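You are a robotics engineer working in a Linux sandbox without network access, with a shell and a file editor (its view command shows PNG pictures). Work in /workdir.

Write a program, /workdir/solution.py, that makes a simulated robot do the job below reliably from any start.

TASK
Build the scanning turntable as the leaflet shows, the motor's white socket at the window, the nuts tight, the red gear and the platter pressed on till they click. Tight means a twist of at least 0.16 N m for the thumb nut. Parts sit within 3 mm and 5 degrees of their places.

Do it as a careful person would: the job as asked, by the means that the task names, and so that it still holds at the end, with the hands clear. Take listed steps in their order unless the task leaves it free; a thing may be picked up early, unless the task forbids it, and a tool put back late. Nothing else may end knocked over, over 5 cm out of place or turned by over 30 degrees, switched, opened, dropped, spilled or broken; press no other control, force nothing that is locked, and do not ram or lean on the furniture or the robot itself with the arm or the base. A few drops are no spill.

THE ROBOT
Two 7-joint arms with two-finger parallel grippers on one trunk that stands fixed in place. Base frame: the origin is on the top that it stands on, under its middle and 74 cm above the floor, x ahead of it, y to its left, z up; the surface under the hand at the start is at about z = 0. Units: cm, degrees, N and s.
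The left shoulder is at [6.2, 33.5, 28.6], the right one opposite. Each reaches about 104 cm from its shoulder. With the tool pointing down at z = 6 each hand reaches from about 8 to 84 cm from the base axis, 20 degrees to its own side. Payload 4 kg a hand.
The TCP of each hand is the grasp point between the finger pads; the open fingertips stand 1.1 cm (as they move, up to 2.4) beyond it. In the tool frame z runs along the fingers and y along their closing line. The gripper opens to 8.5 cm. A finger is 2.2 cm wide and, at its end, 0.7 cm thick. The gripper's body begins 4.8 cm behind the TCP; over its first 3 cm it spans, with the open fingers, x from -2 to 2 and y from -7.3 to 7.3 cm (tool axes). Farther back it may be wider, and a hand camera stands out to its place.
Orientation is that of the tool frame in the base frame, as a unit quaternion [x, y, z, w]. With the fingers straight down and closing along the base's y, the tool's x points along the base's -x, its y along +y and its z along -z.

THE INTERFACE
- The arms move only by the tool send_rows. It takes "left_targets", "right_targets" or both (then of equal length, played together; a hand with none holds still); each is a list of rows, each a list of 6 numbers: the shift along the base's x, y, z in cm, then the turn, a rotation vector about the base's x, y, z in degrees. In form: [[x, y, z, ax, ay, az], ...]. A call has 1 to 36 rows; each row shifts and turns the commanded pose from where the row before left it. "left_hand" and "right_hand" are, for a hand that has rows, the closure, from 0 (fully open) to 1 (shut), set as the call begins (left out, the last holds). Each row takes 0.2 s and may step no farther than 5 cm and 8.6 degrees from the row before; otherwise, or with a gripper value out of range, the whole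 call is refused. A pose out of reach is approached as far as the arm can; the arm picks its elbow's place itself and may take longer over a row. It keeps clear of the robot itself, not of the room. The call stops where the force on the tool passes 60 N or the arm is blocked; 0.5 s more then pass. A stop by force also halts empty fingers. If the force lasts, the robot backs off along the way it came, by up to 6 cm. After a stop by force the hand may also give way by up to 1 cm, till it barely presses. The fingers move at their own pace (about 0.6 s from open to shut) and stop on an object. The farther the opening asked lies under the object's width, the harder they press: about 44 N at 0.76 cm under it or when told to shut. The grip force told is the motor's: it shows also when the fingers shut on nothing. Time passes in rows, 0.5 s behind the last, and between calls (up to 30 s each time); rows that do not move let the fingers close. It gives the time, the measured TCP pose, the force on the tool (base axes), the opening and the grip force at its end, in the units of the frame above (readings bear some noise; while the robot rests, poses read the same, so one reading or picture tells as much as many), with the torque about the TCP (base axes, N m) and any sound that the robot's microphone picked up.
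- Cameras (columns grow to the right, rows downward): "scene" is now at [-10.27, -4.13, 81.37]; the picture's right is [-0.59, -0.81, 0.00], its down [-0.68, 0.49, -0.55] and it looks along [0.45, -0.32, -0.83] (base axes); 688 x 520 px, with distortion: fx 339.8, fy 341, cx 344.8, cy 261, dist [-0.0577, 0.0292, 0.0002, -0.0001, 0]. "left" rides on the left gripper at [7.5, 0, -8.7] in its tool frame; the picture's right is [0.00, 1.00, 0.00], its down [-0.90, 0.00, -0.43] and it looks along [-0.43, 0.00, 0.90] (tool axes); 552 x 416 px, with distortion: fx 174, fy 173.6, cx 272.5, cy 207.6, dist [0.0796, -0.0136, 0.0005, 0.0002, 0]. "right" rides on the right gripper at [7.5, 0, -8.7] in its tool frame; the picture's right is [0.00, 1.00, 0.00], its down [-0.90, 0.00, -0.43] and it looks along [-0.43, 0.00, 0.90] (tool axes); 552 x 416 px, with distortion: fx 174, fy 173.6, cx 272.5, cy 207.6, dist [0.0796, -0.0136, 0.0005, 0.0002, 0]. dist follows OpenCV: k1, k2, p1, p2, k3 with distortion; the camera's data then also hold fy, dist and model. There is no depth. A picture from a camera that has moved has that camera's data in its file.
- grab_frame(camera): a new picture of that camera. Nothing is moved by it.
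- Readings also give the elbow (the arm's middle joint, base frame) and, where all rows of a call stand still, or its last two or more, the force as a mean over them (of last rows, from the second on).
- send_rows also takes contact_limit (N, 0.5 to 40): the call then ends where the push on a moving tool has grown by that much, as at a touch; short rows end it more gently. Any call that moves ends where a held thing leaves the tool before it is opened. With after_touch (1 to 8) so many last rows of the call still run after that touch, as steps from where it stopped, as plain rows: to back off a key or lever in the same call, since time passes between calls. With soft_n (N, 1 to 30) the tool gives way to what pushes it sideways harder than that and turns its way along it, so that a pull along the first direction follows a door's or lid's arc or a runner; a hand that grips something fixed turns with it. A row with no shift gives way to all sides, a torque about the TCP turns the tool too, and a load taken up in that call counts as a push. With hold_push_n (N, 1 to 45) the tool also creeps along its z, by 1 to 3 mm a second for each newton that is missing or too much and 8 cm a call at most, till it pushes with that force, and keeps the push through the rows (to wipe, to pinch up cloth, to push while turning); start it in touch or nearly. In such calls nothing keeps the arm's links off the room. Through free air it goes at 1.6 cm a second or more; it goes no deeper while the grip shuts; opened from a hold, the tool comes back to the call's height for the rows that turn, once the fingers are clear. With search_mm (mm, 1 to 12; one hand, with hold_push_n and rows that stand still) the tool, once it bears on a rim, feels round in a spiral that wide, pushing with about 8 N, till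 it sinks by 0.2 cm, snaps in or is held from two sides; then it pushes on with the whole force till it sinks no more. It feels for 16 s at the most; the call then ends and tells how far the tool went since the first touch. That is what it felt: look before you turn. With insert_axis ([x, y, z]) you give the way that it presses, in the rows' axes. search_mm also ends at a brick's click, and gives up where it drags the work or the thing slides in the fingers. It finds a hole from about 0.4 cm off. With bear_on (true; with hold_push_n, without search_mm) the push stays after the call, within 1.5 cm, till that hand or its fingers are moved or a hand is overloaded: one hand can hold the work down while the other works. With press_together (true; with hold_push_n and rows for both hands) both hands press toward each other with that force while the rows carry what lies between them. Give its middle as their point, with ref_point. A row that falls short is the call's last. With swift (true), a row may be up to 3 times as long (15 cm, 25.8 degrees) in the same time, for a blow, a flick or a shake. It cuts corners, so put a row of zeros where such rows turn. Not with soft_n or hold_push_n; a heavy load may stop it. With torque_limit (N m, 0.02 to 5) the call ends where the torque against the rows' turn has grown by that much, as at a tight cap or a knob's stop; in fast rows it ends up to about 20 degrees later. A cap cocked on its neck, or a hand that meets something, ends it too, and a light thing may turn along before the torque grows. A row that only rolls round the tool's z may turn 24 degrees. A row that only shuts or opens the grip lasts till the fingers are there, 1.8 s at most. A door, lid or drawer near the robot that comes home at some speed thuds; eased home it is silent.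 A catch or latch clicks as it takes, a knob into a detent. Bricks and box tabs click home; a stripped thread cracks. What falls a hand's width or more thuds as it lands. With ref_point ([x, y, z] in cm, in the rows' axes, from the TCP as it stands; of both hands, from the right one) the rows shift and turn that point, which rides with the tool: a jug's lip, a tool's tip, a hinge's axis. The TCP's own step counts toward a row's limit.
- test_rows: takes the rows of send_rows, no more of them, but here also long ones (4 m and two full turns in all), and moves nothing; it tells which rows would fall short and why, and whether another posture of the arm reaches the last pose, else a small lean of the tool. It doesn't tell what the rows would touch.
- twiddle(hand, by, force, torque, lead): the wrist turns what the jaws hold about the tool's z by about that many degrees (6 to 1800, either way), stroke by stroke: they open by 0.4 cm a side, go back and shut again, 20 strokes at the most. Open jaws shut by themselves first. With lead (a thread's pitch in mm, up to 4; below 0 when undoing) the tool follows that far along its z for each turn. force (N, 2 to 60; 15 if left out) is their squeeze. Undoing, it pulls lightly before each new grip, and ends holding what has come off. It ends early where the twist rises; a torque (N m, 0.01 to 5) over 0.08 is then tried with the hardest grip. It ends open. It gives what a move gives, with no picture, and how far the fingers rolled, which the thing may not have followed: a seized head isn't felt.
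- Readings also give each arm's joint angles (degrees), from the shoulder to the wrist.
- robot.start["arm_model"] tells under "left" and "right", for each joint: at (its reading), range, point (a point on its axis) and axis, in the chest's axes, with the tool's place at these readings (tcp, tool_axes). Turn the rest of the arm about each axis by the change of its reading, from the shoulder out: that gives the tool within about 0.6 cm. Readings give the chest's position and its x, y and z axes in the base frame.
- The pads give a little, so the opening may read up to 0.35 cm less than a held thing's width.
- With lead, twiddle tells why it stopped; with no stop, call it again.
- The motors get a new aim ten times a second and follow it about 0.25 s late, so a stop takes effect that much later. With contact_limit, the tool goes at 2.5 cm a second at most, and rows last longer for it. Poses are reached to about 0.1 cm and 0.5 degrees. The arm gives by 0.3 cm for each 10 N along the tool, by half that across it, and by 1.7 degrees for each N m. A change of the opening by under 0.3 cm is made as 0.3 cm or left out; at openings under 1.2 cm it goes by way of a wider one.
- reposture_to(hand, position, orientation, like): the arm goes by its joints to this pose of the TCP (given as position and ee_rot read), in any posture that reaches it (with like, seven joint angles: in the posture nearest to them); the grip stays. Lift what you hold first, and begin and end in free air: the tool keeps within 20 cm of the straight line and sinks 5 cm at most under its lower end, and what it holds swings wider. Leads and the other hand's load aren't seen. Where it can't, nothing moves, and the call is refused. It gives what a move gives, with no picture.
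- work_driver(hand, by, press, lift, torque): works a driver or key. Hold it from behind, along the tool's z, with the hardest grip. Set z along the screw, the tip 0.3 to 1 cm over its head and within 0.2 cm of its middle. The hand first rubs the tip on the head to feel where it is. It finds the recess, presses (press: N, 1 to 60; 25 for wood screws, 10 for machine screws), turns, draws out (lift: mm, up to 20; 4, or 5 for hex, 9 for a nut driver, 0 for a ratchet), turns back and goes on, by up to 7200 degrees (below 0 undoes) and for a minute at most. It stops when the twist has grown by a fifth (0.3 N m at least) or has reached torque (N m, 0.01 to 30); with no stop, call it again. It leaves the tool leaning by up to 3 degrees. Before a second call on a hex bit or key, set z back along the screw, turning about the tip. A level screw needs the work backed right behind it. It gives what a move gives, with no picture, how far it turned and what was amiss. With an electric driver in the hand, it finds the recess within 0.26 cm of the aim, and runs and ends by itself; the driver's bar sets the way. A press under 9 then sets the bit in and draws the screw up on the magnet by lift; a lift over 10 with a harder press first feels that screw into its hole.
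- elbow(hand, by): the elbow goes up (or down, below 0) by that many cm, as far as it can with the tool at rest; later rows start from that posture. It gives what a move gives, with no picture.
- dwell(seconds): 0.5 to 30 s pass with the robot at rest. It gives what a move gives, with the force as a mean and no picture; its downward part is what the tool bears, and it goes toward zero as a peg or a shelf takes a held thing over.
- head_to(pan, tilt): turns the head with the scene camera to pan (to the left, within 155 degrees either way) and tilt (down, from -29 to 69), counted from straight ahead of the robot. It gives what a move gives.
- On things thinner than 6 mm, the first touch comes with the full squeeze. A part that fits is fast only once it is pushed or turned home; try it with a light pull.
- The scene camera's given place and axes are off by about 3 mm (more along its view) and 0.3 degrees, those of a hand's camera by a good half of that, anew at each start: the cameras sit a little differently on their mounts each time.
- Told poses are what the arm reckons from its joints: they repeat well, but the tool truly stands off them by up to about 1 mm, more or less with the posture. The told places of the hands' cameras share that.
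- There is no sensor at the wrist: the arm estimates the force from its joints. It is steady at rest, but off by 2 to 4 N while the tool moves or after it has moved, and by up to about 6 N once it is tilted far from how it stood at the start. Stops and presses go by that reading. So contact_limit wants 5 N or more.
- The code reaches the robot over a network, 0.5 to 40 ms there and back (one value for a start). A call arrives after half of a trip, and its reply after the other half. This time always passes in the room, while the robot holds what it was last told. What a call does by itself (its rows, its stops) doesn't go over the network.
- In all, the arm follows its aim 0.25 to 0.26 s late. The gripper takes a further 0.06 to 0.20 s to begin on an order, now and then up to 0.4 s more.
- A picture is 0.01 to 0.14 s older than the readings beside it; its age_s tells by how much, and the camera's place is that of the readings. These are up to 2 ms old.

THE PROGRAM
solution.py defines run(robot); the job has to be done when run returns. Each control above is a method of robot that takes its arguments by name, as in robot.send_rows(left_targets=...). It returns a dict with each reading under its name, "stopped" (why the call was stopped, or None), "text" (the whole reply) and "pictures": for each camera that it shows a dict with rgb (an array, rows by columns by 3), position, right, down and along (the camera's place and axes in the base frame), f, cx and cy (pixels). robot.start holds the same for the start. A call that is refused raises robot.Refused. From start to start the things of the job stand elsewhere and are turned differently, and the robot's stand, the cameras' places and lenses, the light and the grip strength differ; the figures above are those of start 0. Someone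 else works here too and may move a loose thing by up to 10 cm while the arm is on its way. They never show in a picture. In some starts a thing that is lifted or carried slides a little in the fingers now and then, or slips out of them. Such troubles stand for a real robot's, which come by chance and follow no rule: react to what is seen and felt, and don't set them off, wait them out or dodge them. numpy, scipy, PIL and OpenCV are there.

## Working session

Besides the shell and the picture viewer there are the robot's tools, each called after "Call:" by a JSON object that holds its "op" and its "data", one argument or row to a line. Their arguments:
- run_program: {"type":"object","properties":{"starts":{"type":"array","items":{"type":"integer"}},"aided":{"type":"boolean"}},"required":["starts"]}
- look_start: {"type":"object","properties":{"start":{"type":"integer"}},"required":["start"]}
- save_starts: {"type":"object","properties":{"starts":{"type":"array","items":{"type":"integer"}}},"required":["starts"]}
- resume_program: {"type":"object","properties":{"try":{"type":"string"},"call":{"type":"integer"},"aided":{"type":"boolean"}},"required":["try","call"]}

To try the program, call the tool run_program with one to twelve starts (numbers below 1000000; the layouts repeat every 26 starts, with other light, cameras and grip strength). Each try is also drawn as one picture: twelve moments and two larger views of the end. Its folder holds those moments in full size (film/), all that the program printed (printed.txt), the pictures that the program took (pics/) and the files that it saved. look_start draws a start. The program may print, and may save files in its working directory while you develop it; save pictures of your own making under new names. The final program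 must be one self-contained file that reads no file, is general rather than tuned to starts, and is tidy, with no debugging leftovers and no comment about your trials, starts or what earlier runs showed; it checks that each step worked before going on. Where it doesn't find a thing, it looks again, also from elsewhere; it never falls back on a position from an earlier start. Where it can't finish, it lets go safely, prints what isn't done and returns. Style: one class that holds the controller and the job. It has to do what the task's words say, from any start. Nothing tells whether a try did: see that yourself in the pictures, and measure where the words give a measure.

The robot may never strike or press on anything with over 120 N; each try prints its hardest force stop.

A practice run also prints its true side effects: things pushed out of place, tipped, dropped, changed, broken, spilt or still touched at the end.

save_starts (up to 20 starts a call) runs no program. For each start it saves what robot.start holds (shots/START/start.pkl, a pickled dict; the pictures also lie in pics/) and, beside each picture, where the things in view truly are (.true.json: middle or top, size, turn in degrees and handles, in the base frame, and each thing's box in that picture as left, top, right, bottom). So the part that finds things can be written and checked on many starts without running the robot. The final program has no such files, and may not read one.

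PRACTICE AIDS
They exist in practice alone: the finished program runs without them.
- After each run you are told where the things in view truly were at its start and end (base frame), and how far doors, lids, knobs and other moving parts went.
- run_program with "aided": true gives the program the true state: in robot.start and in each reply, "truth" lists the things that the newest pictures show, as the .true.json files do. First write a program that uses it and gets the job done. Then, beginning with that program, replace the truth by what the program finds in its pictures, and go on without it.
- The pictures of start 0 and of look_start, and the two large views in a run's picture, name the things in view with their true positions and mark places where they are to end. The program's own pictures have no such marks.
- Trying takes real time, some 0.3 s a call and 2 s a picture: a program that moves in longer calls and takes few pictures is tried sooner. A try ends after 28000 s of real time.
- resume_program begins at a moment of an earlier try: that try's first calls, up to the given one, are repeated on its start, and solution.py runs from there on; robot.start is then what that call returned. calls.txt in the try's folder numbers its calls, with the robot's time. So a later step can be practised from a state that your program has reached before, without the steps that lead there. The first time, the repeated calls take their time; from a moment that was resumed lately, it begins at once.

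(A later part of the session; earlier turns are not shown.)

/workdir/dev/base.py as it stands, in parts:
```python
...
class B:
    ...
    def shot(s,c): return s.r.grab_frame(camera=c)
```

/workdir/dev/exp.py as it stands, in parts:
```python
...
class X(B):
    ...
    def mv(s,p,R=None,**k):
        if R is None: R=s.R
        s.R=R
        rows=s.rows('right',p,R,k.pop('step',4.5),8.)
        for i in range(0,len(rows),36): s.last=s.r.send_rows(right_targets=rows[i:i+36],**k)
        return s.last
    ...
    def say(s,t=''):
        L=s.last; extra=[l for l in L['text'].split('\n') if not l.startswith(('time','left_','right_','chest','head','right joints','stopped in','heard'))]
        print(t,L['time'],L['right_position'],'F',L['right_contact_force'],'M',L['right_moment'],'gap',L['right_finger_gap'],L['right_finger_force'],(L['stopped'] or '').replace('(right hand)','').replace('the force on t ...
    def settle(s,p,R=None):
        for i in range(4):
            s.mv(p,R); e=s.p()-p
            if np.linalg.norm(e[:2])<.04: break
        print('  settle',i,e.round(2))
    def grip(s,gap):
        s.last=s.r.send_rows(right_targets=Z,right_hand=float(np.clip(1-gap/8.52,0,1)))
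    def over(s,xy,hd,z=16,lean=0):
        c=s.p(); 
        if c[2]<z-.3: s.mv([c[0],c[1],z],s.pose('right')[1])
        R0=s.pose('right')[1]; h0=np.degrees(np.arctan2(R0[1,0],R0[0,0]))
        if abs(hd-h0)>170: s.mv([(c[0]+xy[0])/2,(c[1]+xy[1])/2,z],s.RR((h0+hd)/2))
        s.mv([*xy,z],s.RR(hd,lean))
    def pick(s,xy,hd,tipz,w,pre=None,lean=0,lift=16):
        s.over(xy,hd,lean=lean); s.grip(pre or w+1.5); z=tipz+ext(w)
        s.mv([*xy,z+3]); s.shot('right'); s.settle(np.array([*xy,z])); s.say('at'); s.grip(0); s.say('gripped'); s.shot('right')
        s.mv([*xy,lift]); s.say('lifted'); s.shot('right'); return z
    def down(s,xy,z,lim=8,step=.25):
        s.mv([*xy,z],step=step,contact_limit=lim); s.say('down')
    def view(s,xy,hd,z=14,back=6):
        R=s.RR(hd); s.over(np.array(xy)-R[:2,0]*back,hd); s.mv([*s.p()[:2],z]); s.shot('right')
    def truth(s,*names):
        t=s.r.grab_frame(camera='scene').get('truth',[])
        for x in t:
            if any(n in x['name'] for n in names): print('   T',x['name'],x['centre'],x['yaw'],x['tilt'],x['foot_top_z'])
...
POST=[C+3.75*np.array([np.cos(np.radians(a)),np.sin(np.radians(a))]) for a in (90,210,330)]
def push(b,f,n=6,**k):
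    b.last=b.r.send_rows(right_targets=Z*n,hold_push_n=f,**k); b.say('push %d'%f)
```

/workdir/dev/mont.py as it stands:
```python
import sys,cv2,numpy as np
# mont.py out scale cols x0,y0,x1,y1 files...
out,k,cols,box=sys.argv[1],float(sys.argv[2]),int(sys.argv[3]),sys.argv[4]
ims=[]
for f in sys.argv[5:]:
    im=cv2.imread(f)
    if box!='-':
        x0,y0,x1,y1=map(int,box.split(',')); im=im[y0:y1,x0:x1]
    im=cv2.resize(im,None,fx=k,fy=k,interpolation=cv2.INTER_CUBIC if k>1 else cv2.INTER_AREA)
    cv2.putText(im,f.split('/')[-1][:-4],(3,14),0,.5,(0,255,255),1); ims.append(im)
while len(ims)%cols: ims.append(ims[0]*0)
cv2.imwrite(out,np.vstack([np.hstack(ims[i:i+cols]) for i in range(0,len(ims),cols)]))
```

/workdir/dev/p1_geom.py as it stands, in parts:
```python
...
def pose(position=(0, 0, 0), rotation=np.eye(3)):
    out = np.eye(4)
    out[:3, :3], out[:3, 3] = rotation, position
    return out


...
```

Call:
{"op": "resume_program", "data": {
  "try": "011_start0",
  "call": 490,
  "aided": true
}}

```text
start 0: the program ran to its end; ended at 710 s after 13 calls; force stops 0; side effects: none; picture: runs/012_start0/film.png
truly, at the start (base frame, cm): turntable base middle [46.7, -16.7, 5.6], turned 0.0 degrees; turntable motor middle [34.5, -28.7, 4.3], turned 90.0 degrees; nylon spacer middle [59.2, -28.7, 2.1], turned 0.0 degrees; planet bearing middle [64.5, -28.7, 2.4], turned 0.0 degrees; planet gear middle [78.0, -32.7, 1.8], turned -118.0 degrees; nylon spacer middle [59.2, -23.9, 2.1], turned 0.0 degrees; planet bearing middle [64.5, -23.9, 2.4], turned 0.0 degrees; planet gear middle [71.7, -20.6, 1.8], turned 0.0 degrees; nylon spacer middle [59.2, -19.1, 2.1], turned 0.0 degrees; planet bearing middle [64.5, -19.1, 2.4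], turned 0.0 degrees; planet gear middle [73.1, -9.9, 1.8], turned 90.0 degrees; ring gear middle [21.0, -25.5, 2.3], turned 0.0 degrees; gear bridge middle [61.7, -10.6, 1.9], turned 0.0 degrees; sun gear middle [34.9, -22.2, 2.6], turned 0.0 degrees; thumb nut middle [34.9, -36.7, 0.7], turned 65.0 degrees; thumb nut middle [45.1, -28.3, 1.9], turned -177.0 degrees
truly, at the end (base frame, cm): turntable base middle [45.5, -16.8, 5.6], turned -22.0 degrees; turntable motor middle [45.4, -17.0, 5.5], turned -22.0 degrees; planet gear middle [47.8, -19.7, 7.3], turned -164.0 degrees; planet gear middle [46.9, -13.3, 7.3], turned 78.0 degrees; planet gear middle [41.8, -17.3, 7.3], turned 98.0 degrees; ring gear middle [45.5, -16.8, 7.7], turned -22.0 degrees; gear bridge middle [45.8, -15.9, 8.1], turned -22.0 degrees; sun gear middle [45.5, -16.7, 7.8], turned -21.0 degrees; thumb nut middle [46.9, -13.3, 9.5], turned -109.0 degrees; thumb nut middle [52.7, -29.7, 1.9], turned 0.0 degrees; turntable platter middle [30.1, -11.6, 3.5], turned 0.0 degrees; turntable kit board middle [46.7, -18.7, 1.3], turned 0.0 degrees; printed pot middle [53.2, 48.0, 42.8], turned 44.0 degrees; leaflet middle [50.7, 9.6, 13.3], turned 7.0 degrees
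.7, 0.7] 65.0 0 [0.0, 1.4]
   T thumb nut [46.8, -12.9, 9.5] -86.0 0 [8.8, 10.2]
   T thumb nut [52.7, -29.7, 1.9] 0.0 0 [1.2, 2.6]
tw 0.2 659.4 [46.87, -12.88, 11.85] F [1.4, 0.5, -1.0] M [0.05, 0.18, 0.0] gap 3.6 0.1 the twist at the wrist rose to the torque asked for ['fingers rolled: 0.0', 'strokes: 2', 'stopped: the twist at the wrist rose to the torque asked for'] {'fingers rolled': 0.0, 'strokes': 2}
   T turntable base [46.7, -16.7, 5.6] -2.0 0 [1.2, 10.0]
   T thumb nut [34.9, -36.7, 0.7] 65.0 0 [0.0, 1.4]
   T thumb nut [46.8, -12.9, 9.5] -88.0 0 [8.8, 10.2]
   T thumb nut [52.7, -29.7, 1.9] 0.0 0 [1.2, 2.6]
tw 0.25 670.6 [46.88, -12.9, 11.87] F [1.9, 0.2, -0.2] M [0.05, 0.38, -0.14] gap 3.6 0.1 the twist at the wrist rose to the torque asked for ['fingers rolled: 1.0', 'strokes: 2', 'stopped: the twist at the wrist rose to the torque asked for'] {'fingers rolled': 1.0, 'strokes': 2}
   T turntable base [46.6, -16.7, 5.6] -3.0 0 [1.2, 10.0]
   T thumb nut [34.9, -36.7, 0.7] 65.0 0 [0.0, 1.4]
   T thumb nut [46.8, -12.9, 9.5] -90.0 0 [8.8, 10.2]
   T thumb nut [52.7, -29.7, 1.9] 0.0 0 [1.2, 2.6]
tw 0.3 681.7 [46.91, -12.92, 11.87] F [0.9, 1.2, -0.4] M [-0.11, 0.35, -0.07] gap 3.6 0.1 the twist at the wrist rose to the torque asked for ['fingers rolled: 1.0', 'strokes: 2', 'stopped: the twist at the wrist rose to the torque asked for'] {'fingers rolled': 1.0, 'strokes': 2}
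   T turntable base [46.6, -16.7, 5.6] -4.0 0 [1.2, 10.0]
   T thumb nut [34.9, -36.7, 0.7] 65.0 0 [0.0, 1.4]
   T thumb nut [46.9, -13.0, 9.5] -91.0 0 [8.8, 10.2]
   T thumb nut [52.7, -29.7, 1.9] 0.0 0 [1.2, 2.6]
tw 0.4 693.0 [47.04, -12.91, 11.86] F [-0.4, 0.4, -0.9] M [0.03, 0.03, -0.06] gap 3.6 0.0 the twist at the wrist rose to the torque asked for ['fingers rolled: 1.0', 'strokes: 2', 'stopped: the twist at the wrist rose to the torque asked for'] {'fingers rolled': 1.0, 'strokes': 2}
   T turntable base [46.3, -16.8, 5.6] -9.0 0 [1.2, 10.0]
   T thumb nut [34.9, -36.7, 0.7] 65.0 0 [0.0, 1.4]
   T thumb nut [46.9, -13.1, 9.5] -96.0 0 [8.8, 10.2]
   T thumb nut [52.7, -29.7, 1.9] 0.0 0 [1.2, 2.6]
tw 0.6 709.6 [46.89, -13.21, 11.86] F [1.3, 0.8, -0.2] M [0.01, 0.24, 0.04] gap 3.6 0.1  ['fingers rolled: 90.0', 'strokes: 2'] {'fingers rolled': 90.0, 'strokes': 2}
   T turntable base [45.5, -16.8, 5.6] -22.0 0 [1.2, 10.0]
   T thumb nut [34.9, -36.7, 0.7] 65.0 0 [0.0, 1.4]
   T thumb nut [46.9, -13.3, 9.5] -109.0 0 [8.8, 10.2]
   T thumb nut [52.7, -29.7, 1.9] 0.0 0 [1.2, 2.6]
```

```bash
cd /workdir; cut -c1-250 runs/012_start0/printed.txt | grep -v "52.7\|34.9"
```

```text
begin 637.3 [46.78, -12.88, 11.84] F [1.0, -0.2, 0.4] M [0.04, 0.25, 0.01] gap 3.68 0.2  [] {}
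tw 0.2 648.4 [46.79, -12.9, 11.84] F [0.7, 0.3, 0.4] M [-0.02, 0.11, -0.15] gap 3.6 0.0 the twist at the wrist rose to the torque asked for ['fingers rolled: 0.0', 'strokes: 2', 'stopped: the twist at the wrist rose to the torque asked for'] {'finger
   T turntable base [46.8, -16.7, 5.6] 0.0 0 [1.2, 10.0]
   T thumb nut [46.8, -12.9, 9.5] -86.0 0 [8.8, 10.2]
tw 0.2 659.4 [46.87, -12.88, 11.85] F [1.4, 0.5, -1.0] M [0.05, 0.18, 0.0] gap 3.6 0.1 the twist at the wrist rose to the torque asked for ['fingers rolled: 0.0', 'strokes: 2', 'stopped: the twist at the wrist rose to the torque asked for'] {'fingers
   T turntable base [46.7, -16.7, 5.6] -2.0 0 [1.2, 10.0]
   T thumb nut [46.8, -12.9, 9.5] -88.0 0 [8.8, 10.2]
tw 0.25 670.6 [46.88, -12.9, 11.87] F [1.9, 0.2, -0.2] M [0.05, 0.38, -0.14] gap 3.6 0.1 the twist at the wrist rose to the torque asked for ['fingers rolled: 1.0', 'strokes: 2', 'stopped: the twist at the wrist rose to the torque asked for'] {'finge
   T turntable base [46.6, -16.7, 5.6] -3.0 0 [1.2, 10.0]
   T thumb nut [46.8, -12.9, 9.5] -90.0 0 [8.8, 10.2]
tw 0.3 681.7 [46.91, -12.92, 11.87] F [0.9, 1.2, -0.4] M [-0.11, 0.35, -0.07] gap 3.6 0.1 the twist at the wrist rose to the torque asked for ['fingers rolled: 1.0', 'strokes: 2', 'stopped: the twist at the wrist rose to the torque asked for'] {'fing
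   T turntable base [46.6, -16.7, 5.6] -4.0 0 [1.2, 10.0]
   T thumb nut [46.9, -13.0, 9.5] -91.0 0 [8.8, 10.2]
tw 0.4 693.0 [47.04, -12.91, 11.86] F [-0.4, 0.4, -0.9] M [0.03, 0.03, -0.06] gap 3.6 0.0 the twist at the wrist rose to the torque asked for ['fingers rolled: 1.0', 'strokes: 2', 'stopped: the twist at the wrist rose to the torque asked for'] {'fing
   T turntable base [46.3, -16.8, 5.6] -9.0 0 [1.2, 10.0]
   T thumb nut [46.9, -13.1, 9.5] -96.0 0 [8.8, 10.2]
tw 0.6 709.6 [46.89, -13.21, 11.86] F [1.3, 0.8, -0.2] M [0.01, 0.24, 0.04] gap 3.6 0.1  ['fingers rolled: 90.0', 'strokes: 2'] {'fingers rolled': 90.0, 'strokes': 2}
   T turntable base [45.5, -16.8, 5.6] -22.0 0 [1.2, 10.0]
   T thumb nut [46.9, -13.3, 9.5] -109.0 0 [8.8, 10.2]
```

```bash
cd /workdir
cat > solution.py <<'E'
import sys; sys.path.insert(0,'/workdir/dev')
from exp import *
def run(robot):
    b=X(robot)
    b.last=robot.send_rows(right_targets=Z); b.R=b.pose('right')[1]; b.say('begin')
    def T():
        for x in b.last['truth']:
            if 'base' in x['name'] or ('nut' in x['name'] and x['centre'][2]>8): print('    ',x['name'],x['centre'],x['yaw'])
    b.last=robot.send_rows(right_targets=[[0,0,0,0,0,20]]*3); b.last=robot.send_rows(right_targets=[[0,0,0,0,0,-3]]*2); b.say('free')
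    b.grip(0); b.say('grip'); push(b,12)
    for i in range(10):
        b.last=robot.send_rows(right_targets=[[0,0,0,0,0,-1 if i<6 else -4]]+Z*2,hold_push_n=12); b.say('roll'); T()
    b.truth('nut','base')
    b.grip(3.6); b.say('open'); b.mv([*POST[0],16])
    z=b.pick([30.2,-11.46],-90,4.3,1.95)
    b.view(C,-90,z=18); b.over(C,-90,z=18); b.settle(np.array([*C,z+9.5])); b.shot('right')
    b.down(C,z+5,lim=6); b.shot('right'); b.truth('platter','ring')
    for f in (8,15): push(b,f); b.truth('platter')
    b.grip(3); b.mv([*C,20]); b.view(C,-90,z=18); b.grip(0); b.over(C,-90,z=18); b.down(C,13)
    for f in (10,20,30,40,45): push(b,f); b.truth('platter')
    b.mv([*C,20]); b.view(C,-90,z=18);b.truth('platter','ring','base')
E
```

```text
(no output)
```

Call:
{"op": "resume_program", "data": {
  "try": "011_start0",
  "call": 490,
  "aided": true
}}

```text
start 0: the program ran to its end; ended at 699 s after 65 calls; force stops 0; side effects: none; picture: runs/013_start0/film.png
truly, at the start (base frame, cm): turntable base middle [46.7, -16.7, 5.6], turned 0.0 degrees; turntable motor middle [34.5, -28.7, 4.3], turned 90.0 degrees; nylon spacer middle [59.2, -28.7, 2.1], turned 0.0 degrees; planet bearing middle [64.5, -28.7, 2.4], turned 0.0 degrees; planet gear middle [78.0, -32.7, 1.8], turned -118.0 degrees; nylon spacer middle [59.2, -23.9, 2.1], turned 0.0 degrees; planet bearing middle [64.5, -23.9, 2.4], turned 0.0 degrees; planet gear middle [71.7, -20.6, 1.8], turned 0.0 degrees; nylon spacer middle [59.2, -19.1, 2.1], turned 0.0 degrees; planet bearing middle [64.5, -19.1, 2.4], turned 0.0 degrees; planet gear middle [73.1, -9.9, 1.8], turned 90.0 degrees; ring gear middle [21.0, -25.5, 2.3], turned 0.0 degrees; gear bridge middle [61.7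, -10.6, 1.9], turned 0.0 degrees; sun gear middle [34.9, -22.2, 2.6], turned 0.0 degrees; thumb nut middle [34.9, -36.7, 0.7], turned 65.0 degrees; thumb nut middle [45.1, -28.3, 1.9], turned -177.0 degrees
truly, at the end (base frame, cm): turntable base middle [46.8, -16.7, 5.6], turned 0.0 degrees; planet gear middle [50.0, -18.5, 7.3], turned -142.0 degrees; planet gear middle [46.8, -12.9, 7.3], turned 99.0 degrees; planet gear middle [43.6, -18.5, 7.3], turned 119.0 degrees; ring gear middle [46.8, -16.7, 7.7], turned -1.0 degrees; gear bridge middle [46.8, -15.7, 8.1], turned -1.0 degrees; sun gear middle [46.8, -16.6, 7.8], turned 0.0 degrees; thumb nut middle [34.9, -36.7, 0.7], turned 65.0 degrees; thumb nut middle [46.8, -12.9, 9.5], turned -87.0 degrees; thumb nut middle [52.7, -29.7, 1.9], turned 0.0 degrees; turntable platter middle [46.8, -16.7, 10.3], turned 0.0 degrees; printed pot middle [53.2, 48.0, 42.8], turned 44.0 degrees; turntable kit board middle [46.7, -18.7, 1.3], turned 0.0 degrees; leaflet middle [50.7, 9.6, 13.3], turned 7.0 degrees
-12.9, 9.5] -87.0
roll 653.5 [46.86, -12.86, 11.68] F [-0.7, 0.3, 9.9] M [0.06, 0.2, 0.34] gap 2.44 43.8  [] {}
     turntable base [46.8, -16.7, 5.6] 0.0
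     thumb nut [46.8, -12.9, 9.5] -87.0
   T turntable base [46.8, -16.7, 5.6] 0.0 0 [1.2, 10.0]
   T thumb nut [34.9, -36.7, 0.7] 65.0 0 [0.0, 1.4]
   T thumb nut [46.8, -12.9, 9.5] -87.0 0 [8.8, 10.2]
   T thumb nut [52.7, -29.7, 1.9] 0.0 0 [1.2, 2.6]
open 655.1 [46.85, -12.86, 11.67] F [0.0, 0.1, 0.5] M [0.09, 0.13, 0.03] gap 3.6 0.1  [] {}
  settle 0 [ 0.01  0.   -0.01]
at 661.3 [30.21, -11.46, 6.8] F [0.7, -0.3, 0.7] M [0.15, 0.22, 0.0] gap 3.6 0.1  [] {}
gripped 662.5 [30.22, -11.46, 6.79] F [0.1, -0.6, 0.3] M [0.25, 0.11, -0.04] gap 2.2 43.7  [] {}
lifted 663.6 [30.26, -11.47, 16.11] F [0.7, 0.3, -2.1] M [-0.01, 0.18, -0.17] gap 2.2 43.8  [] {}
  settle 1 [0.01 0.02 0.  ]
down 672.6 [46.86, -16.63, 13.77] F [0.3, 0.0, 0.6] M [0.12, 0.09, 0.04] gap 2.2 44.3 stopped in row 13 : TOUCH [] {}
   T ring gear [46.7, -16.7, 7.7] -1.0 0 [6.6, 8.7]
   T turntable platter [46.8, -16.7, 10.4] 0.0 0 [8.1, 12.8]
push 8 674.4 [46.89, -16.61, 13.75] F [-1.0, -0.4, 6.3] M [0.1, 0.19, 0.03] gap 2.2 43.8  [] {}
   T turntable platter [46.8, -16.7, 10.4] 0.0 0 [8.1, 12.7]
push 15 676.2 [46.91, -16.61, 13.75] F [-1.5, -0.1, 11.6] M [0.05, 0.24, 0.03] gap 2.2 43.8  [] {}
   T turntable platter [46.8, -16.7, 10.4] 0.0 0 [8.1, 12.7]
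down 687.4 [46.78, -16.7, 15.21] F [0.2, -0.7, 1.2] M [0.26, 0.21, -0.04] gap 0.0 35.2 stopped in row 15 : TOUCH [] {}
push 10 689.1 [46.78, -16.7, 15.19] F [-2.5, -1.7, 10.8] M [0.23, 0.26, -0.05] gap 0.0 34.0  [] {}
   T turntable platter [46.8, -16.7, 10.4] 0.0 0 [8.1, 12.7]
push 20 690.9 [46.81, -16.69, 15.17] F [-4.7, -2.8, 18.9] M [0.21, 0.31, -0.05] gap 0.0 33.7  [] {}
   T turntable platter [46.9, -16.7, 10.4] 0.0 0 [8.1, 12.7]
push 30 692.6 [46.78, -16.67, 15.06] F [-7.6, -4.1, 29.1] M [0.2, 0.45, -0.01] gap 0.0 34.5  [] {'heard': 'snap'}
   T turntable platter [46.8, -16.7, 10.3] 0.0 0 [8.0, 12.6]
push 40 694.4 [46.78, -16.66, 15.06] F [-11.2, -5.6, 41.0] M [0.15, 0.53, -0.01] gap 0.0 33.8  [] {}
   T turntable platter [46.8, -16.7, 10.3] 0.0 0 [8.0, 12.6]
push 45 696.1 [46.79, -16.66, 15.06] F [-12.2, -5.9, 44.8] M [0.13, 0.57, -0.01] gap 0.0 33.9  [] {}
   T turntable platter [46.8, -16.7, 10.3] 0.0 0 [8.0, 12.6]
   T turntable base [46.8, -16.7, 5.6] 0.0 0 [1.2, 10.0]
   T ring gear [46.8, -16.7, 7.7] -1.0 0 [6.6, 8.7]
   T turntable platter [46.8, -16.7, 10.3] 0.0 0 [8.0, 12.6]
```

```bash
cd /workdir; cut -c1-190 runs/013_start0/printed.txt | grep -v "52.7\|34.9\|bearing"; ls runs/013_start0/pics | grep right.png | tail -9 | tr '\n' ' '
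```

```text
begin 637.3 [46.78, -12.88, 11.84] F [1.0, -0.2, 0.4] M [0.04, 0.25, 0.01] gap 3.68 0.2  [] {}
free 639.5 [46.81, -12.9, 11.86] F [1.4, 1.0, -0.8] M [-0.06, 0.3, -0.15] gap 3.68 0.1  [] {}
grip 640.6 [46.82, -12.88, 11.88] F [1.9, 1.4, -0.2] M [-0.11, 0.29, -0.16] gap 2.44 43.8  [] {}
push 12 642.3 [46.83, -12.88, 11.87] F [-1.7, -0.4, 11.6] M [-0.15, 0.37, -0.16] gap 2.44 44.1  [] {}
roll 643.4 [46.83, -12.87, 11.87] F [-1.4, -0.4, 11.5] M [-0.16, 0.37, 0.01] gap 2.44 44.1  [] {}
     turntable base [46.8, -16.7, 5.6] 0.0
     thumb nut [46.8, -12.9, 9.5] -86.0
roll 644.5 [46.83, -12.87, 11.86] F [-1.9, -1.2, 13.6] M [-0.19, 0.36, 0.1] gap 2.44 43.7  [] {}
     turntable base [46.8, -16.7, 5.6] 0.0
     thumb nut [46.8, -12.9, 9.5] -86.0
roll 645.7 [46.83, -12.87, 11.85] F [-0.9, -1.0, 11.0] M [-0.19, 0.38, 0.13] gap 2.44 43.4  [] {}
     turntable base [46.8, -16.7, 5.6] 0.0
     thumb nut [46.8, -12.9, 9.5] -86.0
roll 646.8 [46.84, -12.88, 11.84] F [-1.2, -1.1, 11.5] M [-0.15, 0.41, 0.15] gap 2.44 43.6  [] {}
     turntable base [46.8, -16.7, 5.6] 0.0
     thumb nut [46.8, -12.9, 9.5] -86.0
roll 647.9 [46.84, -12.88, 11.83] F [-1.4, -0.8, 11.8] M [-0.2, 0.38, 0.14] gap 2.44 43.3  [] {}
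     turntable base [46.8, -16.7, 5.6] 0.0
     thumb nut [46.8, -12.9, 9.5] -86.0
roll 649.0 [46.84, -12.88, 11.82] F [-1.2, -0.5, 11.4] M [-0.16, 0.42, 0.15] gap 2.41 44.1  [] {}
     turntable base [46.8, -16.7, 5.6] 0.0
     thumb nut [46.8, -12.9, 9.5] -86.0
roll 650.2 [46.87, -12.86, 11.77] F [-1.8, -0.9, 10.9] M [-0.08, 0.22, 0.29] gap 2.41 43.6  [] {}
     turntable base [46.8, -16.7, 5.6] 0.0
     thumb nut [46.8, -12.9, 9.5] -87.0
roll 651.3 [46.87, -12.86, 11.74] F [-1.6, -1.0, 11.2] M [0.06, 0.23, 0.38] gap 2.41 44.2  [] {}
     turntable base [46.8, -16.7, 5.6] 0.0
     thumb nut [46.8, -12.9, 9.5] -87.0
roll 652.4 [46.86, -12.87, 11.72] F [-1.4, -2.2, 11.5] M [0.18, 0.22, 0.35] gap 2.41 43.6  [] {}
     turntable base [46.8, -16.7, 5.6] 0.0
     thumb nut [46.8, -12.9, 9.5] -87.0
roll 653.5 [46.86, -12.86, 11.68] F [-0.7, 0.3, 9.9] M [0.06, 0.2, 0.34] gap 2.44 43.8  [] {}
     turntable base [46.8, -16.7, 5.6] 0.0
     thumb nut [46.8, -12.9, 9.5] -87.0
   T turntable base [46.8, -16.7, 5.6] 0.0 0 [1.2, 10.0]
   T thumb nut [46.8, -12.9, 9.5] -87.0 0 [8.8, 10.2]
open 655.1 [46.85, -12.86, 11.67] F [0.0, 0.1, 0.5] M [0.09, 0.13, 0.03] gap 3.6 0.1  [] {}
  settle 0 [ 0.01  0.   -0.01]
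at 661.3 [30.21, -11.46, 6.8] F [0.7, -0.3, 0.7] M [0.15, 0.22, 0.0] gap 3.6 0.1  [] {}
gripped 662.5 [30.22, -11.46, 6.79] F [0.1, -0.6, 0.3] M [0.25, 0.11, -0.04] gap 2.2 43.7  [] {}
lifted 663.6 [30.26, -11.47, 16.11] F [0.7, 0.3, -2.1] M [-0.01, 0.18, -0.17] gap 2.2 43.8  [] {}
  settle 1 [0.01 0.02 0.  ]
down 672.6 [46.86, -16.63, 13.77] F [0.3, 0.0, 0.6] M [0.12, 0.09, 0.04] gap 2.2 44.3 stopped in row 13 : TOUCH [] {}
   T ring gear [46.7, -16.7, 7.7] -1.0 0 [6.6, 8.7]
   T turntable platter [46.8, -16.7, 10.4] 0.0 0 [8.1, 12.8]
push 8 674.4 [46.89, -16.61, 13.75] F [-1.0, -0.4, 6.3] M [0.1, 0.19, 0.03] gap 2.2 43.8  [] {}
   T turntable platter [46.8, -16.7, 10.4] 0.0 0 [8.1, 12.7]
push 15 676.2 [46.91, -16.61, 13.75] F [-1.5, -0.1, 11.6] M [0.05, 0.24, 0.03] gap 2.2 43.8  [] {}
   T turntable platter [46.8, -16.7, 10.4] 0.0 0 [8.1, 12.7]
down 687.4 [46.78, -16.7, 15.21] F [0.2, -0.7, 1.2] M [0.26, 0.21, -0.04] gap 0.0 35.2 stopped in row 15 : TOUCH [] {}
push 10 689.1 [46.78, -16.7, 15.19] F [-2.5, -1.7, 10.8] M [0.23, 0.26, -0.05] gap 0.0 34.0  [] {}
   T turntable platter [46.8, -16.7, 10.4] 0.0 0 [8.1, 12.7]
push 20 690.9 [46.81, -16.69, 15.17] F [-4.7, -2.8, 18.9] M [0.21, 0.31, -0.05] gap 0.0 33.7  [] {}
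   T turntable platter [46.9, -16.7, 10.4] 0.0 0 [8.1, 12.7]
push 30 692.6 [46.78, -16.67, 15.06] F [-7.6, -4.1, 29.1] M [0.2, 0.45, -0.01] gap 0.0 34.5  [] {'heard': 'snap'}
   T turntable platter [46.8, -16.7, 10.3] 0.0 0 [8.0, 12.6]
push 40 694.4 [46.78, -16.66, 15.06] F [-11.2, -5.6, 41.0] M [0.15, 0.53, -0.01] gap 0.0 33.8  [] {}
   T turntable platter [46.8, -16.7, 10.3] 0.0 0 [8.0, 12.6]
push 45 696.1 [46.79, -16.66, 15.06] F [-12.2, -5.9, 44.8] M [0.13, 0.57, -0.01] gap 0.0 33.9  [] {}
   T turntable platter [46.8, -16.7, 10.3] 0.0 0 [8.0, 12.6]
   T turntable base [46.8, -16.7, 5.6] 0.0 0 [1.2, 10.0]
   T ring gear [46.8, -16.7, 7.7] -1.0 0 [6.6, 8.7]
   T turntable platter [46.8, -16.7, 10.3] 0.0 0 [8.0, 12.6]
565_right.png 568_right.png 570_right.png 573_right.png 577_right.png 579_right.png 589_right.png 606_right.png 
```

```bash
cd /workdir
cat > solution.py <<'E'
import time
def run(robot):
    for pan,tilt in ((0,35),(55,30),(-60,35)):
        robot.head_to(pan=pan,tilt=tilt); robot.grab_frame(camera='scene')
    for i in range(4): robot.dwell(seconds=20)
E
```

```text
(no output)
```

Call:
{"op": "run_program", "data": {
  "starts": [0,2,12,3,5,20,7,9]
}}

```text
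start 0: the program ran to its end; ended at 88 s after 10 calls; force stops 0; side effects: none; picture: runs/014_start0/film.png
truly, at the start (base frame, cm): turntable base middle [46.7, -16.7, 5.6], turned 0.0 degrees; turntable motor middle [34.5, -28.7, 4.3], turned 90.0 degrees; nylon spacer middle [59.2, -28.7, 2.1], turned 0.0 degrees; planet bearing middle [64.5, -28.7, 2.4], turned 0.0 degrees; planet gear middle [78.0, -32.7, 1.8], turned -118.0 degrees; nylon spacer middle [59.2, -23.9, 2.1], turned 0.0 degrees; planet bearing middle [64.5, -23.9, 2.4], turned 0.0 degrees; planet gear middle [71.7, -20.6, 1.8], turned 0.0 degrees; nylon spacer middle [59.2, -19.1, 2.1], turned 0.0 degrees; planet bearing middle [64.5, -19.1, 2.4], turned 0.0 degrees; planet gear middle [73.1, -9.9, 1.8], turned 90.0 degrees; ring gear middle [21.0, -25.5, 2.3], turned 0.0 degrees; gear bridge middle [61.7, -10.6, 1.9], turned 0.0 degrees; sun gear middle [34.9, -22.2, 2.6], turned 0.0 degrees; thumb nut middle [34.9, -36.7, 0.7], turned 65.0 degrees; thumb nut middle [45.1, -28.3, 1.9], turned -177.0 degrees
truly, at the end (base frame, cm): turntable base middle [46.7, -16.7, 5.6], turned 0.0 degrees; turntable motor middle [34.5, -28.7, 4.3], turned 90.0 degrees; nylon spacer middle [59.2, -28.7, 2.1], turned 0.0 degrees; planet bearing middle [64.5, -28.7, 2.4], turned 0.0 degrees; planet gear middle [78.0, -32.7, 1.8], turned -118.0 degrees; nylon spacer middle [59.2, -23.9, 2.1], turned 0.0 degrees; planet bearing middle [64.5, -23.9, 2.4], turned 0.0 degrees; planet gear middle [71.7, -20.6, 1.8], turned 0.0 degrees; nylon spacer middle [59.2, -19.1, 2.1], turned 0.0 degrees; planet bearing middle [64.5, -19.1, 2.4], turned 0.0 degrees; planet gear middle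 [73.1, -9.9, 1.8], turned 90.0 degrees; ring gear middle [21.0, -25.5, 2.3], turned 0.0 degrees; gear bridge middle [61.7, -10.6, 1.9], turned 0.0 degrees; sun gear middle [34.9, -22.2, 2.6], turned 0.0 degrees; thumb nut middle [34.9, -36.7, 0.7], turned 65.0 degrees; thumb nut middle [45.1, -28.3, 1.9], turned -177.0 degrees

start 2: the program ran to its end; ended at 88 s after 10 calls; force stops 0; side effects: none; picture: runs/014_start2/film.png
truly, at the start (base frame, cm): turntable base middle [41.2, 2.9, 5.6], turned 91.0 degrees; turntable motor middle [53.4, -9.1, 4.3], turned -179.0 degrees; nylon spacer middle [53.0, 15.6, 2.1], turned 91.0 degrees; planet bearing middle [52.9, 20.9, 2.4], turned 91.0 degrees; planet gear middle [52.8, 28.1, 1.8], turned 91.0 degrees; nylon spacer middle [48.2, 15.5, 2.1], turned 91.0 degrees; planet bearing middle [48.1, 20.8, 2.4], turned 91.0 degrees; planet gear middle [42.1, 28.5, 1.8], turned 22.0 degrees; nylon spacer middle [43.4, 15.5, 2.1], turned 91.0 degrees; planet bearing middle [43.3, 20.8, 2.4], turned 91.0 degrees; planet gear middle [33.2, 30.2, 1.8], turned 25.0 degrees; ring gear middle [50.4, -22.6, 2.3], turned 91.0 degrees; gear bridge middle [34.8, 17.8, 1.9], turned 91.0 degrees; sun gear middle [46.9, -8.8, 2.6], turned 91.0 degrees; thumb nut middle [62.0, -9.5, 0.7], turned 93.0 degrees; thumb nut middle [54.2, 3.1, 1.9], turned 91.0 degrees
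truly, at the end (base frame, cm): turntable base middle [41.2, 2.9, 5.6], turned 91.0 degrees; turntable motor middle [53.4, -9.1, 4.3], turned -179.0 degrees; nylon spacer middle [53.0, 15.6, 2.1], turned 91.0 degrees; planet bearing middle [52.9, 20.9, 2.4], turned 91.0 degrees; planet gear middle [52.8, 28.1, 1.8], turned 91.0 degrees; nylon spacer middle [48.2, 15.5, 2.1], turned 91.0 degrees; planet bearing middle [48.1, 20.8, 2.4], turned 91.0 degrees; planet gear middle [42.1, 28.5, 1.8], turned 22.0 degrees; nylon spacer middle [43.4, 15.5, 2.1], turned 91.0 degrees; planet bearing middle [43.3, 20.8, 2.4], turned 91.0 degrees; planet gear middle [33.2, 30.2, 1.8], turned 25.0 degrees; ring gear middle [50.4, -22.6, 2.3], turned 91.0 degrees; gear bridge middle [34.8, 17.8, 1.9], turned 91.0 degrees; sun gear middle [46.9, -8.8, 2.6], turned 91.0 degrees; thumb nut middle [62.0, -9.5, 0.7], turned 93.0 degrees; thumb nut middle [54.2, 3.1, 1.9], turned 91.0 degrees

start 12: the program ran to its end; ended at 88 s after 10 calls; force stops 0; side effects: none; picture: runs/014_start12/film.png
truly, at the start (base frame, cm): turntable base middle [36.9, -6.5, 5.6], turned 137.0 degrees; turntable motor middle [54.0, -6.1, 4.3], turned -133.0 degrees; nylon spacer middle [36.0, 10.8, 2.1], turned 137.0 degrees; planet bearing middle [32.2, 14.5, 2.4], turned 137.0 degrees; planet gear middle [23.4, 25.9, 1.8], turned 124.0 degrees; nylon spacer middle [32.7, 7.3, 2.1], turned 137.0 degrees; planet bearing middle [28.9, 11.0, 2.4], turned 137.0 degrees; planet gear middle [19.6, 16.9, 1.8], turned -138.0 degrees; nylon spacer middle [29.4, 3.8, 2.1], turned 137.0 degrees; planet bearing middle [25.6, 7.5, 2.4], turned 137.0 degrees; planet gear middle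 [15.7, 7.5, 1.8], turned 137.0 degrees; ring gear middle [61.7, -17.7, 2.3], turned 137.0 degrees; gear bridge middle [21.2, -2.2, 1.9], turned -140.0 degrees; sun gear middle [49.3, -10.5, 2.6], turned 137.0 degrees; thumb nut middle [53.8, 1.8, 0.7], turned -90.0 degrees; thumb nut middle [47.1, 7.3, 1.0], turned 0.0 degrees
truly, at the end (base frame, cm): turntable base middle [36.9, -6.5, 5.6], turned 137.0 degrees; turntable motor middle [54.0, -6.1, 4.3], turned -133.0 degrees; nylon spacer middle [36.0, 10.8, 2.1], turned 137.0 degrees; planet bearing middle [32.2, 14.5, 2.4], turned 137.0 degrees; planet gear middle [23.4, 25.9, 1.8], turned 124.0 degrees; nylon spacer middle [32.7, 7.3, 2.1], turned 137.0 degrees; planet bearing middle [28.9, 11.0, 2.4], turned 137.0 degrees; planet gear middle [19.6, 16.9, 1.8], turned -138.0 degrees; nylon spacer middle [29.4, 3.8, 2.1], turned 137.0 degrees; planet bearing middle [25.6, 7.5, 2.4], turned 137.0 degrees; planet gear middle [15.7, 7.5, 1.8], turned 137.0 degrees; ring gear middle [61.7, -17.7, 2.3], turned 137.0 degrees; gear bridge middle [21.2, -2.2, 1.9], turned -140.0 degrees; sun gear middle [49.3, -10.5, 2.6], turned 137.0 degrees; thumb nut middle [53.8, 1.8, 0.7], turned -90.0 degrees; thumb nut middle [47.1, 7.3, 1.0], turned 0.0 degrees

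start 3: the program ran to its end; ended at 88 s after 10 calls; force stops 0; side effects: none; picture: runs/014_start3/film.png
truly, at the start (base frame, cm): turntable base middle [45.3, -17.7, 5.6], turned -2.0 degrees; turntable motor middle [32.8, -29.3, 4.3], turned 88.0 degrees; nylon spacer middle [57.5, -30.0, 2.1], turned -2.0 degrees; planet bearing middle [62.8, -30.1, 2.4], turned -2.0 degrees; planet gear middle [79.0, -27.3, 1.5], turned -69.0 degrees; nylon spacer middle [57.6, -25.2, 2.1], turned -2.0 degrees; planet bearing middle [62.9, -25.3, 2.4], turned -2.0 degrees; planet gear middle [69.6, -24.5, 1.8], turned 159.0 degrees; nylon spacer middle [57.7, -20.4, 2.1], turned -2.0 degrees; planet bearing middle [63.0, -20.5, 2.4], turned -2.0 degrees; planet gear middle [77.7, -9.8, 1.8], turned -99.0 degrees; ring gear middle [21.0, -27.9, 2.3], turned 4.0 degrees; gear bridge middle [60.5, -11.9, 1.9], turned -2.0 degrees; sun gear middle [33.4, -22.8, 2.6], turned -2.0 degrees; thumb nut middle [39.0, -30.5, 1.9], turned -2.0 degrees; thumb nut middle [45.0, -34.9, 1.2], turned -2.0 degrees
truly, at the end (base frame, cm): turntable base middle [45.3, -17.7, 5.6], turned -2.0 degrees; turntable motor middle [32.8, -29.3, 4.3], turned 88.0 degrees; nylon spacer middle [57.5, -30.0, 2.1], turned -2.0 degrees; planet bearing middle [62.8, -30.1, 2.4], turned -2.0 degrees; planet gear middle [79.0, -27.3, 1.5], turned -69.0 degrees; nylon spacer middle [57.6, -25.2, 2.1], turned -2.0 degrees; planet bearing middle [62.9, -25.3, 2.4], turned -2.0 degrees; planet gear middle [69.6, -24.5, 1.8], turned 159.0 degrees; nylon spacer middle [57.7, -20.4, 2.1], turned -2.0 degrees; planet bearing middle [63.0, -20.5, 2.4], turned -2.0 degrees;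 planet gear middle [77.7, -9.8, 1.8], turned -99.0 degrees; ring gear middle [21.0, -27.9, 2.3], turned 4.0 degrees; gear bridge middle [60.5, -11.9, 1.9], turned -2.0 degrees; sun gear middle [33.4, -22.8, 2.6], turned -2.0 degrees; thumb nut middle [39.0, -30.5, 1.9], turned -2.0 degrees; thumb nut middle [45.0, -34.9, 1.2], turned -2.0 degrees

start 5: the program ran to its end; ended at 88 s after 10 calls; force stops 0; side effects: none; picture: runs/014_start5/film.png
truly, at the start (base frame, cm): turntable base middle [41.2, 0.5, 5.6], turned 90.0 degrees; turntable motor middle [53.3, -11.7, 4.3], turned -180.0 degrees; nylon spacer middle [53.1, 13.1, 2.1], turned 90.0 degrees; planet bearing middle [53.0, 18.4, 2.4], turned 90.0 degrees; planet gear middle [54.2, 28.9, 1.8], turned -9.0 degrees; nylon spacer middle [48.3, 13.0, 2.1], turned 90.0 degrees; planet bearing middle [48.2, 18.3, 2.4], turned 90.0 degrees; planet gear middle [45.6, 29.1, 1.8], turned 104.0 degrees; nylon spacer middle [43.5, 13.0, 2.1], turned 90.0 degrees; planet bearing middle [43.4, 18.3, 2.4], turned 90.0 degrees; planet gear middle [36.6, 25.4, 1.8], turned 90.0 degrees; ring gear middle [50.2, -25.2, 2.3], turned 90.0 degrees; gear bridge middle [34.9, 15.4, 1.9], turned 90.0 degrees; sun gear middle [46.8, -11.3, 2.6], turned 90.0 degrees; thumb nut middle [61.8, -9.5, 0.7], turned 60.0 degrees; thumb nut middle [52.0, 1.7, 1.9], turned 1.0 degrees
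truly, at the end (base frame, cm): turntable base middle [41.2, 0.5, 5.6], turned 90.0 degrees; turntable motor middle [53.3, -11.7, 4.3], turned -180.0 degrees; nylon spacer middle [53.1, 13.1, 2.1], turned 90.0 degrees; planet bearing middle [53.0, 18.4, 2.4], turned 90.0 degrees; planet gear middle [54.2, 28.9, 1.8], turned -9.0 degrees; nylon spacer middle [48.3, 13.0, 2.1], turned 90.0 degrees; planet bearing middle [48.2, 18.3, 2.4], turned 90.0 degrees; planet gear middle [45.6, 29.1, 1.8], turned 104.0 degrees; nylon spacer middle [43.5, 13.0, 2.1], turned 90.0 degrees; planet bearing middle [43.4, 18.3, 2.4], turned 90.0 degrees; planet gear middle [36.6, 25.4, 1.8], turned 90.0 degrees; ring gear middle [50.2, -25.2, 2.3], turned 90.0 degrees; gear bridge middle [34.9, 15.4, 1.9], turned 90.0 degrees; sun gear middle [46.8, -11.3, 2.6], turned 90.0 degrees; thumb nut middle [61.8, -9.5, 0.7], turned 60.0 degrees; thumb nut middle [52.0, 1.7, 1.9], turned 1.0 degrees

start 20: the program ran to its end; ended at 88 s after 10 calls; force stops 0; side effects: none; picture: runs/014_start20/film.png
truly, at the start (base frame, cm): turntable base middle [36.8, -5.6, 5.6], turned 135.0 degrees; turntable motor middle [56.2, 1.7, 3.1], turned 30.0 degrees; nylon spacer middle [36.5, 11.7, 2.1], turned 135.0 degrees; planet bearing middle [32.7, 15.5, 2.4], turned 135.0 degrees; planet gear middle [28.2, 23.4, 1.8], turned -158.0 degrees; nylon spacer middle [33.1, 8.3, 2.1], turned 135.0 degrees; planet bearing middle [29.3, 12.1, 2.4], turned 135.0 degrees; planet gear middle [20.5, 13.2, 1.8], turned -39.0 degrees; nylon spacer middle [29.7, 4.9, 2.1], turned 135.0 degrees; planet bearing middle [26.0, 8.7, 2.4], turned 135.0 degrees; planet gear middle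 [12.4, 17.6, 1.5], turned -136.0 degrees; ring gear middle [61.2, -17.5, 2.3], turned 135.0 degrees; gear bridge middle [21.9, 0.7, 1.9], turned 135.0 degrees; sun gear middle [53.8, -9.1, 2.6], turned -73.0 degrees; thumb nut middle [50.3, -0.6, 1.9], turned 135.0 degrees; thumb nut middle [43.1, 8.7, 1.9], turned -165.0 degrees
truly, at the end (base frame, cm): turntable base middle [36.8, -5.6, 5.6], turned 135.0 degrees; turntable motor middle [56.2, 1.7, 3.1], turned 30.0 degrees; nylon spacer middle [36.5, 11.7, 2.1], turned 135.0 degrees; planet bearing middle [32.7, 15.5, 2.4], turned 135.0 degrees; planet gear middle [28.2, 23.4, 1.8], turned -158.0 degrees; nylon spacer middle [33.1, 8.3, 2.1], turned 135.0 degrees; planet bearing middle [29.3, 12.1, 2.4], turned 135.0 degrees; planet gear middle [20.5, 13.2, 1.8], turned -39.0 degrees; nylon spacer middle [29.7, 4.9, 2.1], turned 135.0 degrees; planet bearing middle [26.0, 8.7, 2.4], turned 135.0 degrees; planet gear middle [12.4, 17.6, 1.5], turned -136.0 degrees; ring gear middle [61.2, -17.5, 2.3], turned 135.0 degrees; gear bridge middle [21.9, 0.7, 1.9], turned 135.0 degrees; sun gear middle [53.8, -9.1, 2.6], turned -73.0 degrees; thumb nut middle [50.3, -0.6, 1.9], turned 135.0 degrees; thumb nut middle [43.1, 8.7, 1.9], turned -165.0 degrees

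start 7: the program ran to its end; ended at 87 s after 10 calls; force stops 0; side effects: none; picture: runs/014_start7/film.png
truly, at the start (base frame, cm): turntable base middle [45.1, -16.5, 5.6], turned -1.0 degrees; turntable motor middle [34.4, -35.1, 3.1], turned 11.0 degrees; nylon spacer middle [57.4, -28.7, 2.1], turned -1.0 degrees; planet bearing middle [62.7, -28.8, 2.4], turned -1.0 degrees; planet gear middle [72.5, -34.0, 1.4], turned -47.0 degrees; nylon spacer middle [57.4, -23.9, 2.1], turned -1.0 degrees; planet bearing middle [62.7, -24.0, 2.4], turned -1.0 degrees; planet gear middle [75.2, -20.4, 1.8], turned -169.0 degrees; nylon spacer middle [57.5, -19.1, 2.1], turned -1.0 degrees; planet bearing middle [62.8, -19.2, 2.4], turned -1.0 degrees; planet gear middle [78.5, -10.7, 1.7], turned -35.0 degrees; ring gear middle [19.2, -24.9, 2.3], turned -1.0 degrees; gear bridge middle [62.3, -9.1, 1.9], turned -138.0 degrees; sun gear middle [33.2, -21.8, 2.6], turned -1.0 degrees; thumb nut middle [38.8, -29.4, 1.9], turned -1.0 degrees; thumb nut middle [43.5, -29.0, 1.9], turned -87.0 degrees
truly, at the end (base frame, cm): turntable base middle [45.1, -16.5, 5.6], turned -1.0 degrees; turntable motor middle [34.4, -35.1, 3.1], turned 11.0 degrees; nylon spacer middle [57.4, -28.7, 2.1], turned -1.0 degrees; planet bearing middle [62.7, -28.8, 2.4], turned -1.0 degrees; planet gear middle [72.5, -34.0, 1.4], turned -47.0 degrees; nylon spacer middle [57.4, -23.9, 2.1], turned -1.0 degrees; planet bearing middle [62.7, -24.0, 2.4], turned -1.0 degrees; planet gear middle [75.2, -20.4, 1.8], turned -169.0 degrees; nylon spacer middle [57.5, -19.1, 2.1], turned -1.0 degrees; planet bearing middle [62.8, -19.2, 2.4], turned -1.0 degrees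; planet gear middle [78.5, -10.7, 1.7], turned -35.0 degrees; ring gear middle [19.2, -24.9, 2.3], turned -1.0 degrees; gear bridge middle [62.3, -9.1, 1.9], turned -138.0 degrees; sun gear middle [33.2, -21.8, 2.6], turned -1.0 degrees; thumb nut middle [38.8, -29.4, 1.9], turned -1.0 degrees; thumb nut middle [43.5, -29.0, 1.9], turned -87.0 degrees

start 9: the program ran to its end; ended at 88 s after 10 calls; force stops 0; side effects: none; picture: runs/014_start9/film.png
truly, at the start (base frame, cm): turntable base middle [45.0, -17.1, 5.6], turned 0.0 degrees; turntable motor middle [32.8, -29.1, 4.3], turned 90.0 degrees; nylon spacer middle [57.5, -29.1, 2.1], turned 0.0 degrees; planet bearing middle [62.8, -29.1, 2.4], turned 0.0 degrees; planet gear middle [77.4, -25.4, 1.8], turned 78.0 degrees; nylon spacer middle [57.5, -24.3, 2.1], turned 0.0 degrees; planet bearing middle [62.8, -24.3, 2.4], turned 0.0 degrees; planet gear middle [76.4, -15.5, 1.8], turned 88.0 degrees; nylon spacer middle [57.5, -19.5, 2.1], turned 0.0 degrees; planet bearing middle [62.8, -19.5, 2.4], turned 0.0 degrees; planet gear middle [68.8, -6.3, 1.8], turned 161.0 degrees; ring gear middle [19.3, -25.9, 2.3], turned 0.0 degrees; gear bridge middle [60.0, -11.0, 1.9], turned 0.0 degrees; sun gear middle [33.2, -22.6, 2.6], turned 0.0 degrees; thumb nut middle [37.0, -35.1, 0.7], turned -177.0 degrees; thumb nut middle [41.0, -28.2, 1.9], turned 65.0 degrees
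truly, at the end (base frame, cm): turntable base middle [45.0, -17.1, 5.6], turned 0.0 degrees; turntable motor middle [32.8, -29.1, 4.3], turned 90.0 degrees; nylon spacer middle [57.5, -29.1, 2.1], turned 0.0 degrees; planet bearing middle [62.8, -29.1, 2.4], turned 0.0 degrees; planet gear middle [77.4, -25.4, 1.8], turned 78.0 degrees; nylon spacer middle [57.5, -24.3, 2.1], turned 0.0 degrees; planet bearing middle [62.8, -24.3, 2.4], turned 0.0 degrees; planet gear middle [76.4, -15.5, 1.8], turned 88.0 degrees; nylon spacer middle [57.5, -19.5, 2.1], turned 0.0 degrees; planet bearing middle [62.8, -19.5, 2.4], turned 0.0 degrees; planet gear middle [68.8, -6.3, 1.8], turned 161.0 degrees; ring gear middle [19.3, -25.9, 2.3], turned 0.0 degrees; gear bridge middle [60.0, -11.0, 1.9], turned 0.0 degrees; sun gear middle [33.2, -22.6, 2.6], turned 0.0 degrees; thumb nut middle [37.0, -35.1, 0.7], turned -177.0 degrees; thumb nut middle [41.0, -28.2, 1.9], turned 65.0 degrees
```

```bash
cd /workdir; ls runs; ls runs/014*/pics
```

```text
003_start0
004_start0
005_start0
006_start0
007_start0
008_start0
009_start0
010_start0
011_start0
012_start0
013_start0
014_start0
014_start12
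014_start2
014_start20
014_start3
014_start5
014_start7
014_start9
runs/014_start0/pics:
000_left.json
000_left.png
000_right.json
000_right.png
000_scene.json
000_scene.png
002_scene.json
002_scene.png
004_scene.json
004_scene.png
006_scene.json
006_scene.png

runs/014_start12/pics:
000_left.json
000_left.png
000_right.json
000_right.png
000_scene.json
000_scene.png
002_scene.json
002_scene.png
004_scene.json
004_scene.png
006_scene.json
006_scene.png

runs/014_start2/pics:
000_left.json
000_left.png
000_right.json
000_right.png
000_scene.json
000_scene.png
002_scene.json
002_scene.png
004_scene.json
004_scene.png
006_scene.json
006_scene.png

runs/014_start20/pics:
000_left.json
000_left.png
000_right.json
000_right.png
000_scene.json
000_scene.png
002_scene.json
002_scene.png
004_scene.json
004_scene.png
006_scene.json
006_scene.png

runs/014_start3/pics:
000_left.json
000_left.png
000_right.json
000_right.png
000_scene.json
000_scene.png
002_scene.json
002_scene.png
004_scene.json
004_scene.png
006_scene.json
006_scene.png

runs/014_start5/pics:
000_left.json
000_left.png
000_right.json
000_right.png
000_scene.json
000_scene.png
002_scene.json
002_scene.png
004_scene.json
004_scene.png
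006_scene.json
006_scene.png

runs/014_start7/pics:
000_left.json
000_left.png
000_right.json
000_right.png
000_scene.json
000_scene.png
002_scene.json
002_scene.png
004_scene.json
004_scene.png
006_scene.json
006_scene.png

runs/014_start9/pics:
000_left.json
000_left.png
000_right.json
000_right.png
000_scene.json
000_scene.png
002_scene.json
002_scene.png
004_scene.json
004_scene.png
006_scene.json
006_scene.png
```

```bash
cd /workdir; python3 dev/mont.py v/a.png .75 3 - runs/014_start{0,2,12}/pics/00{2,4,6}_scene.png
```

```text
(no output)
```

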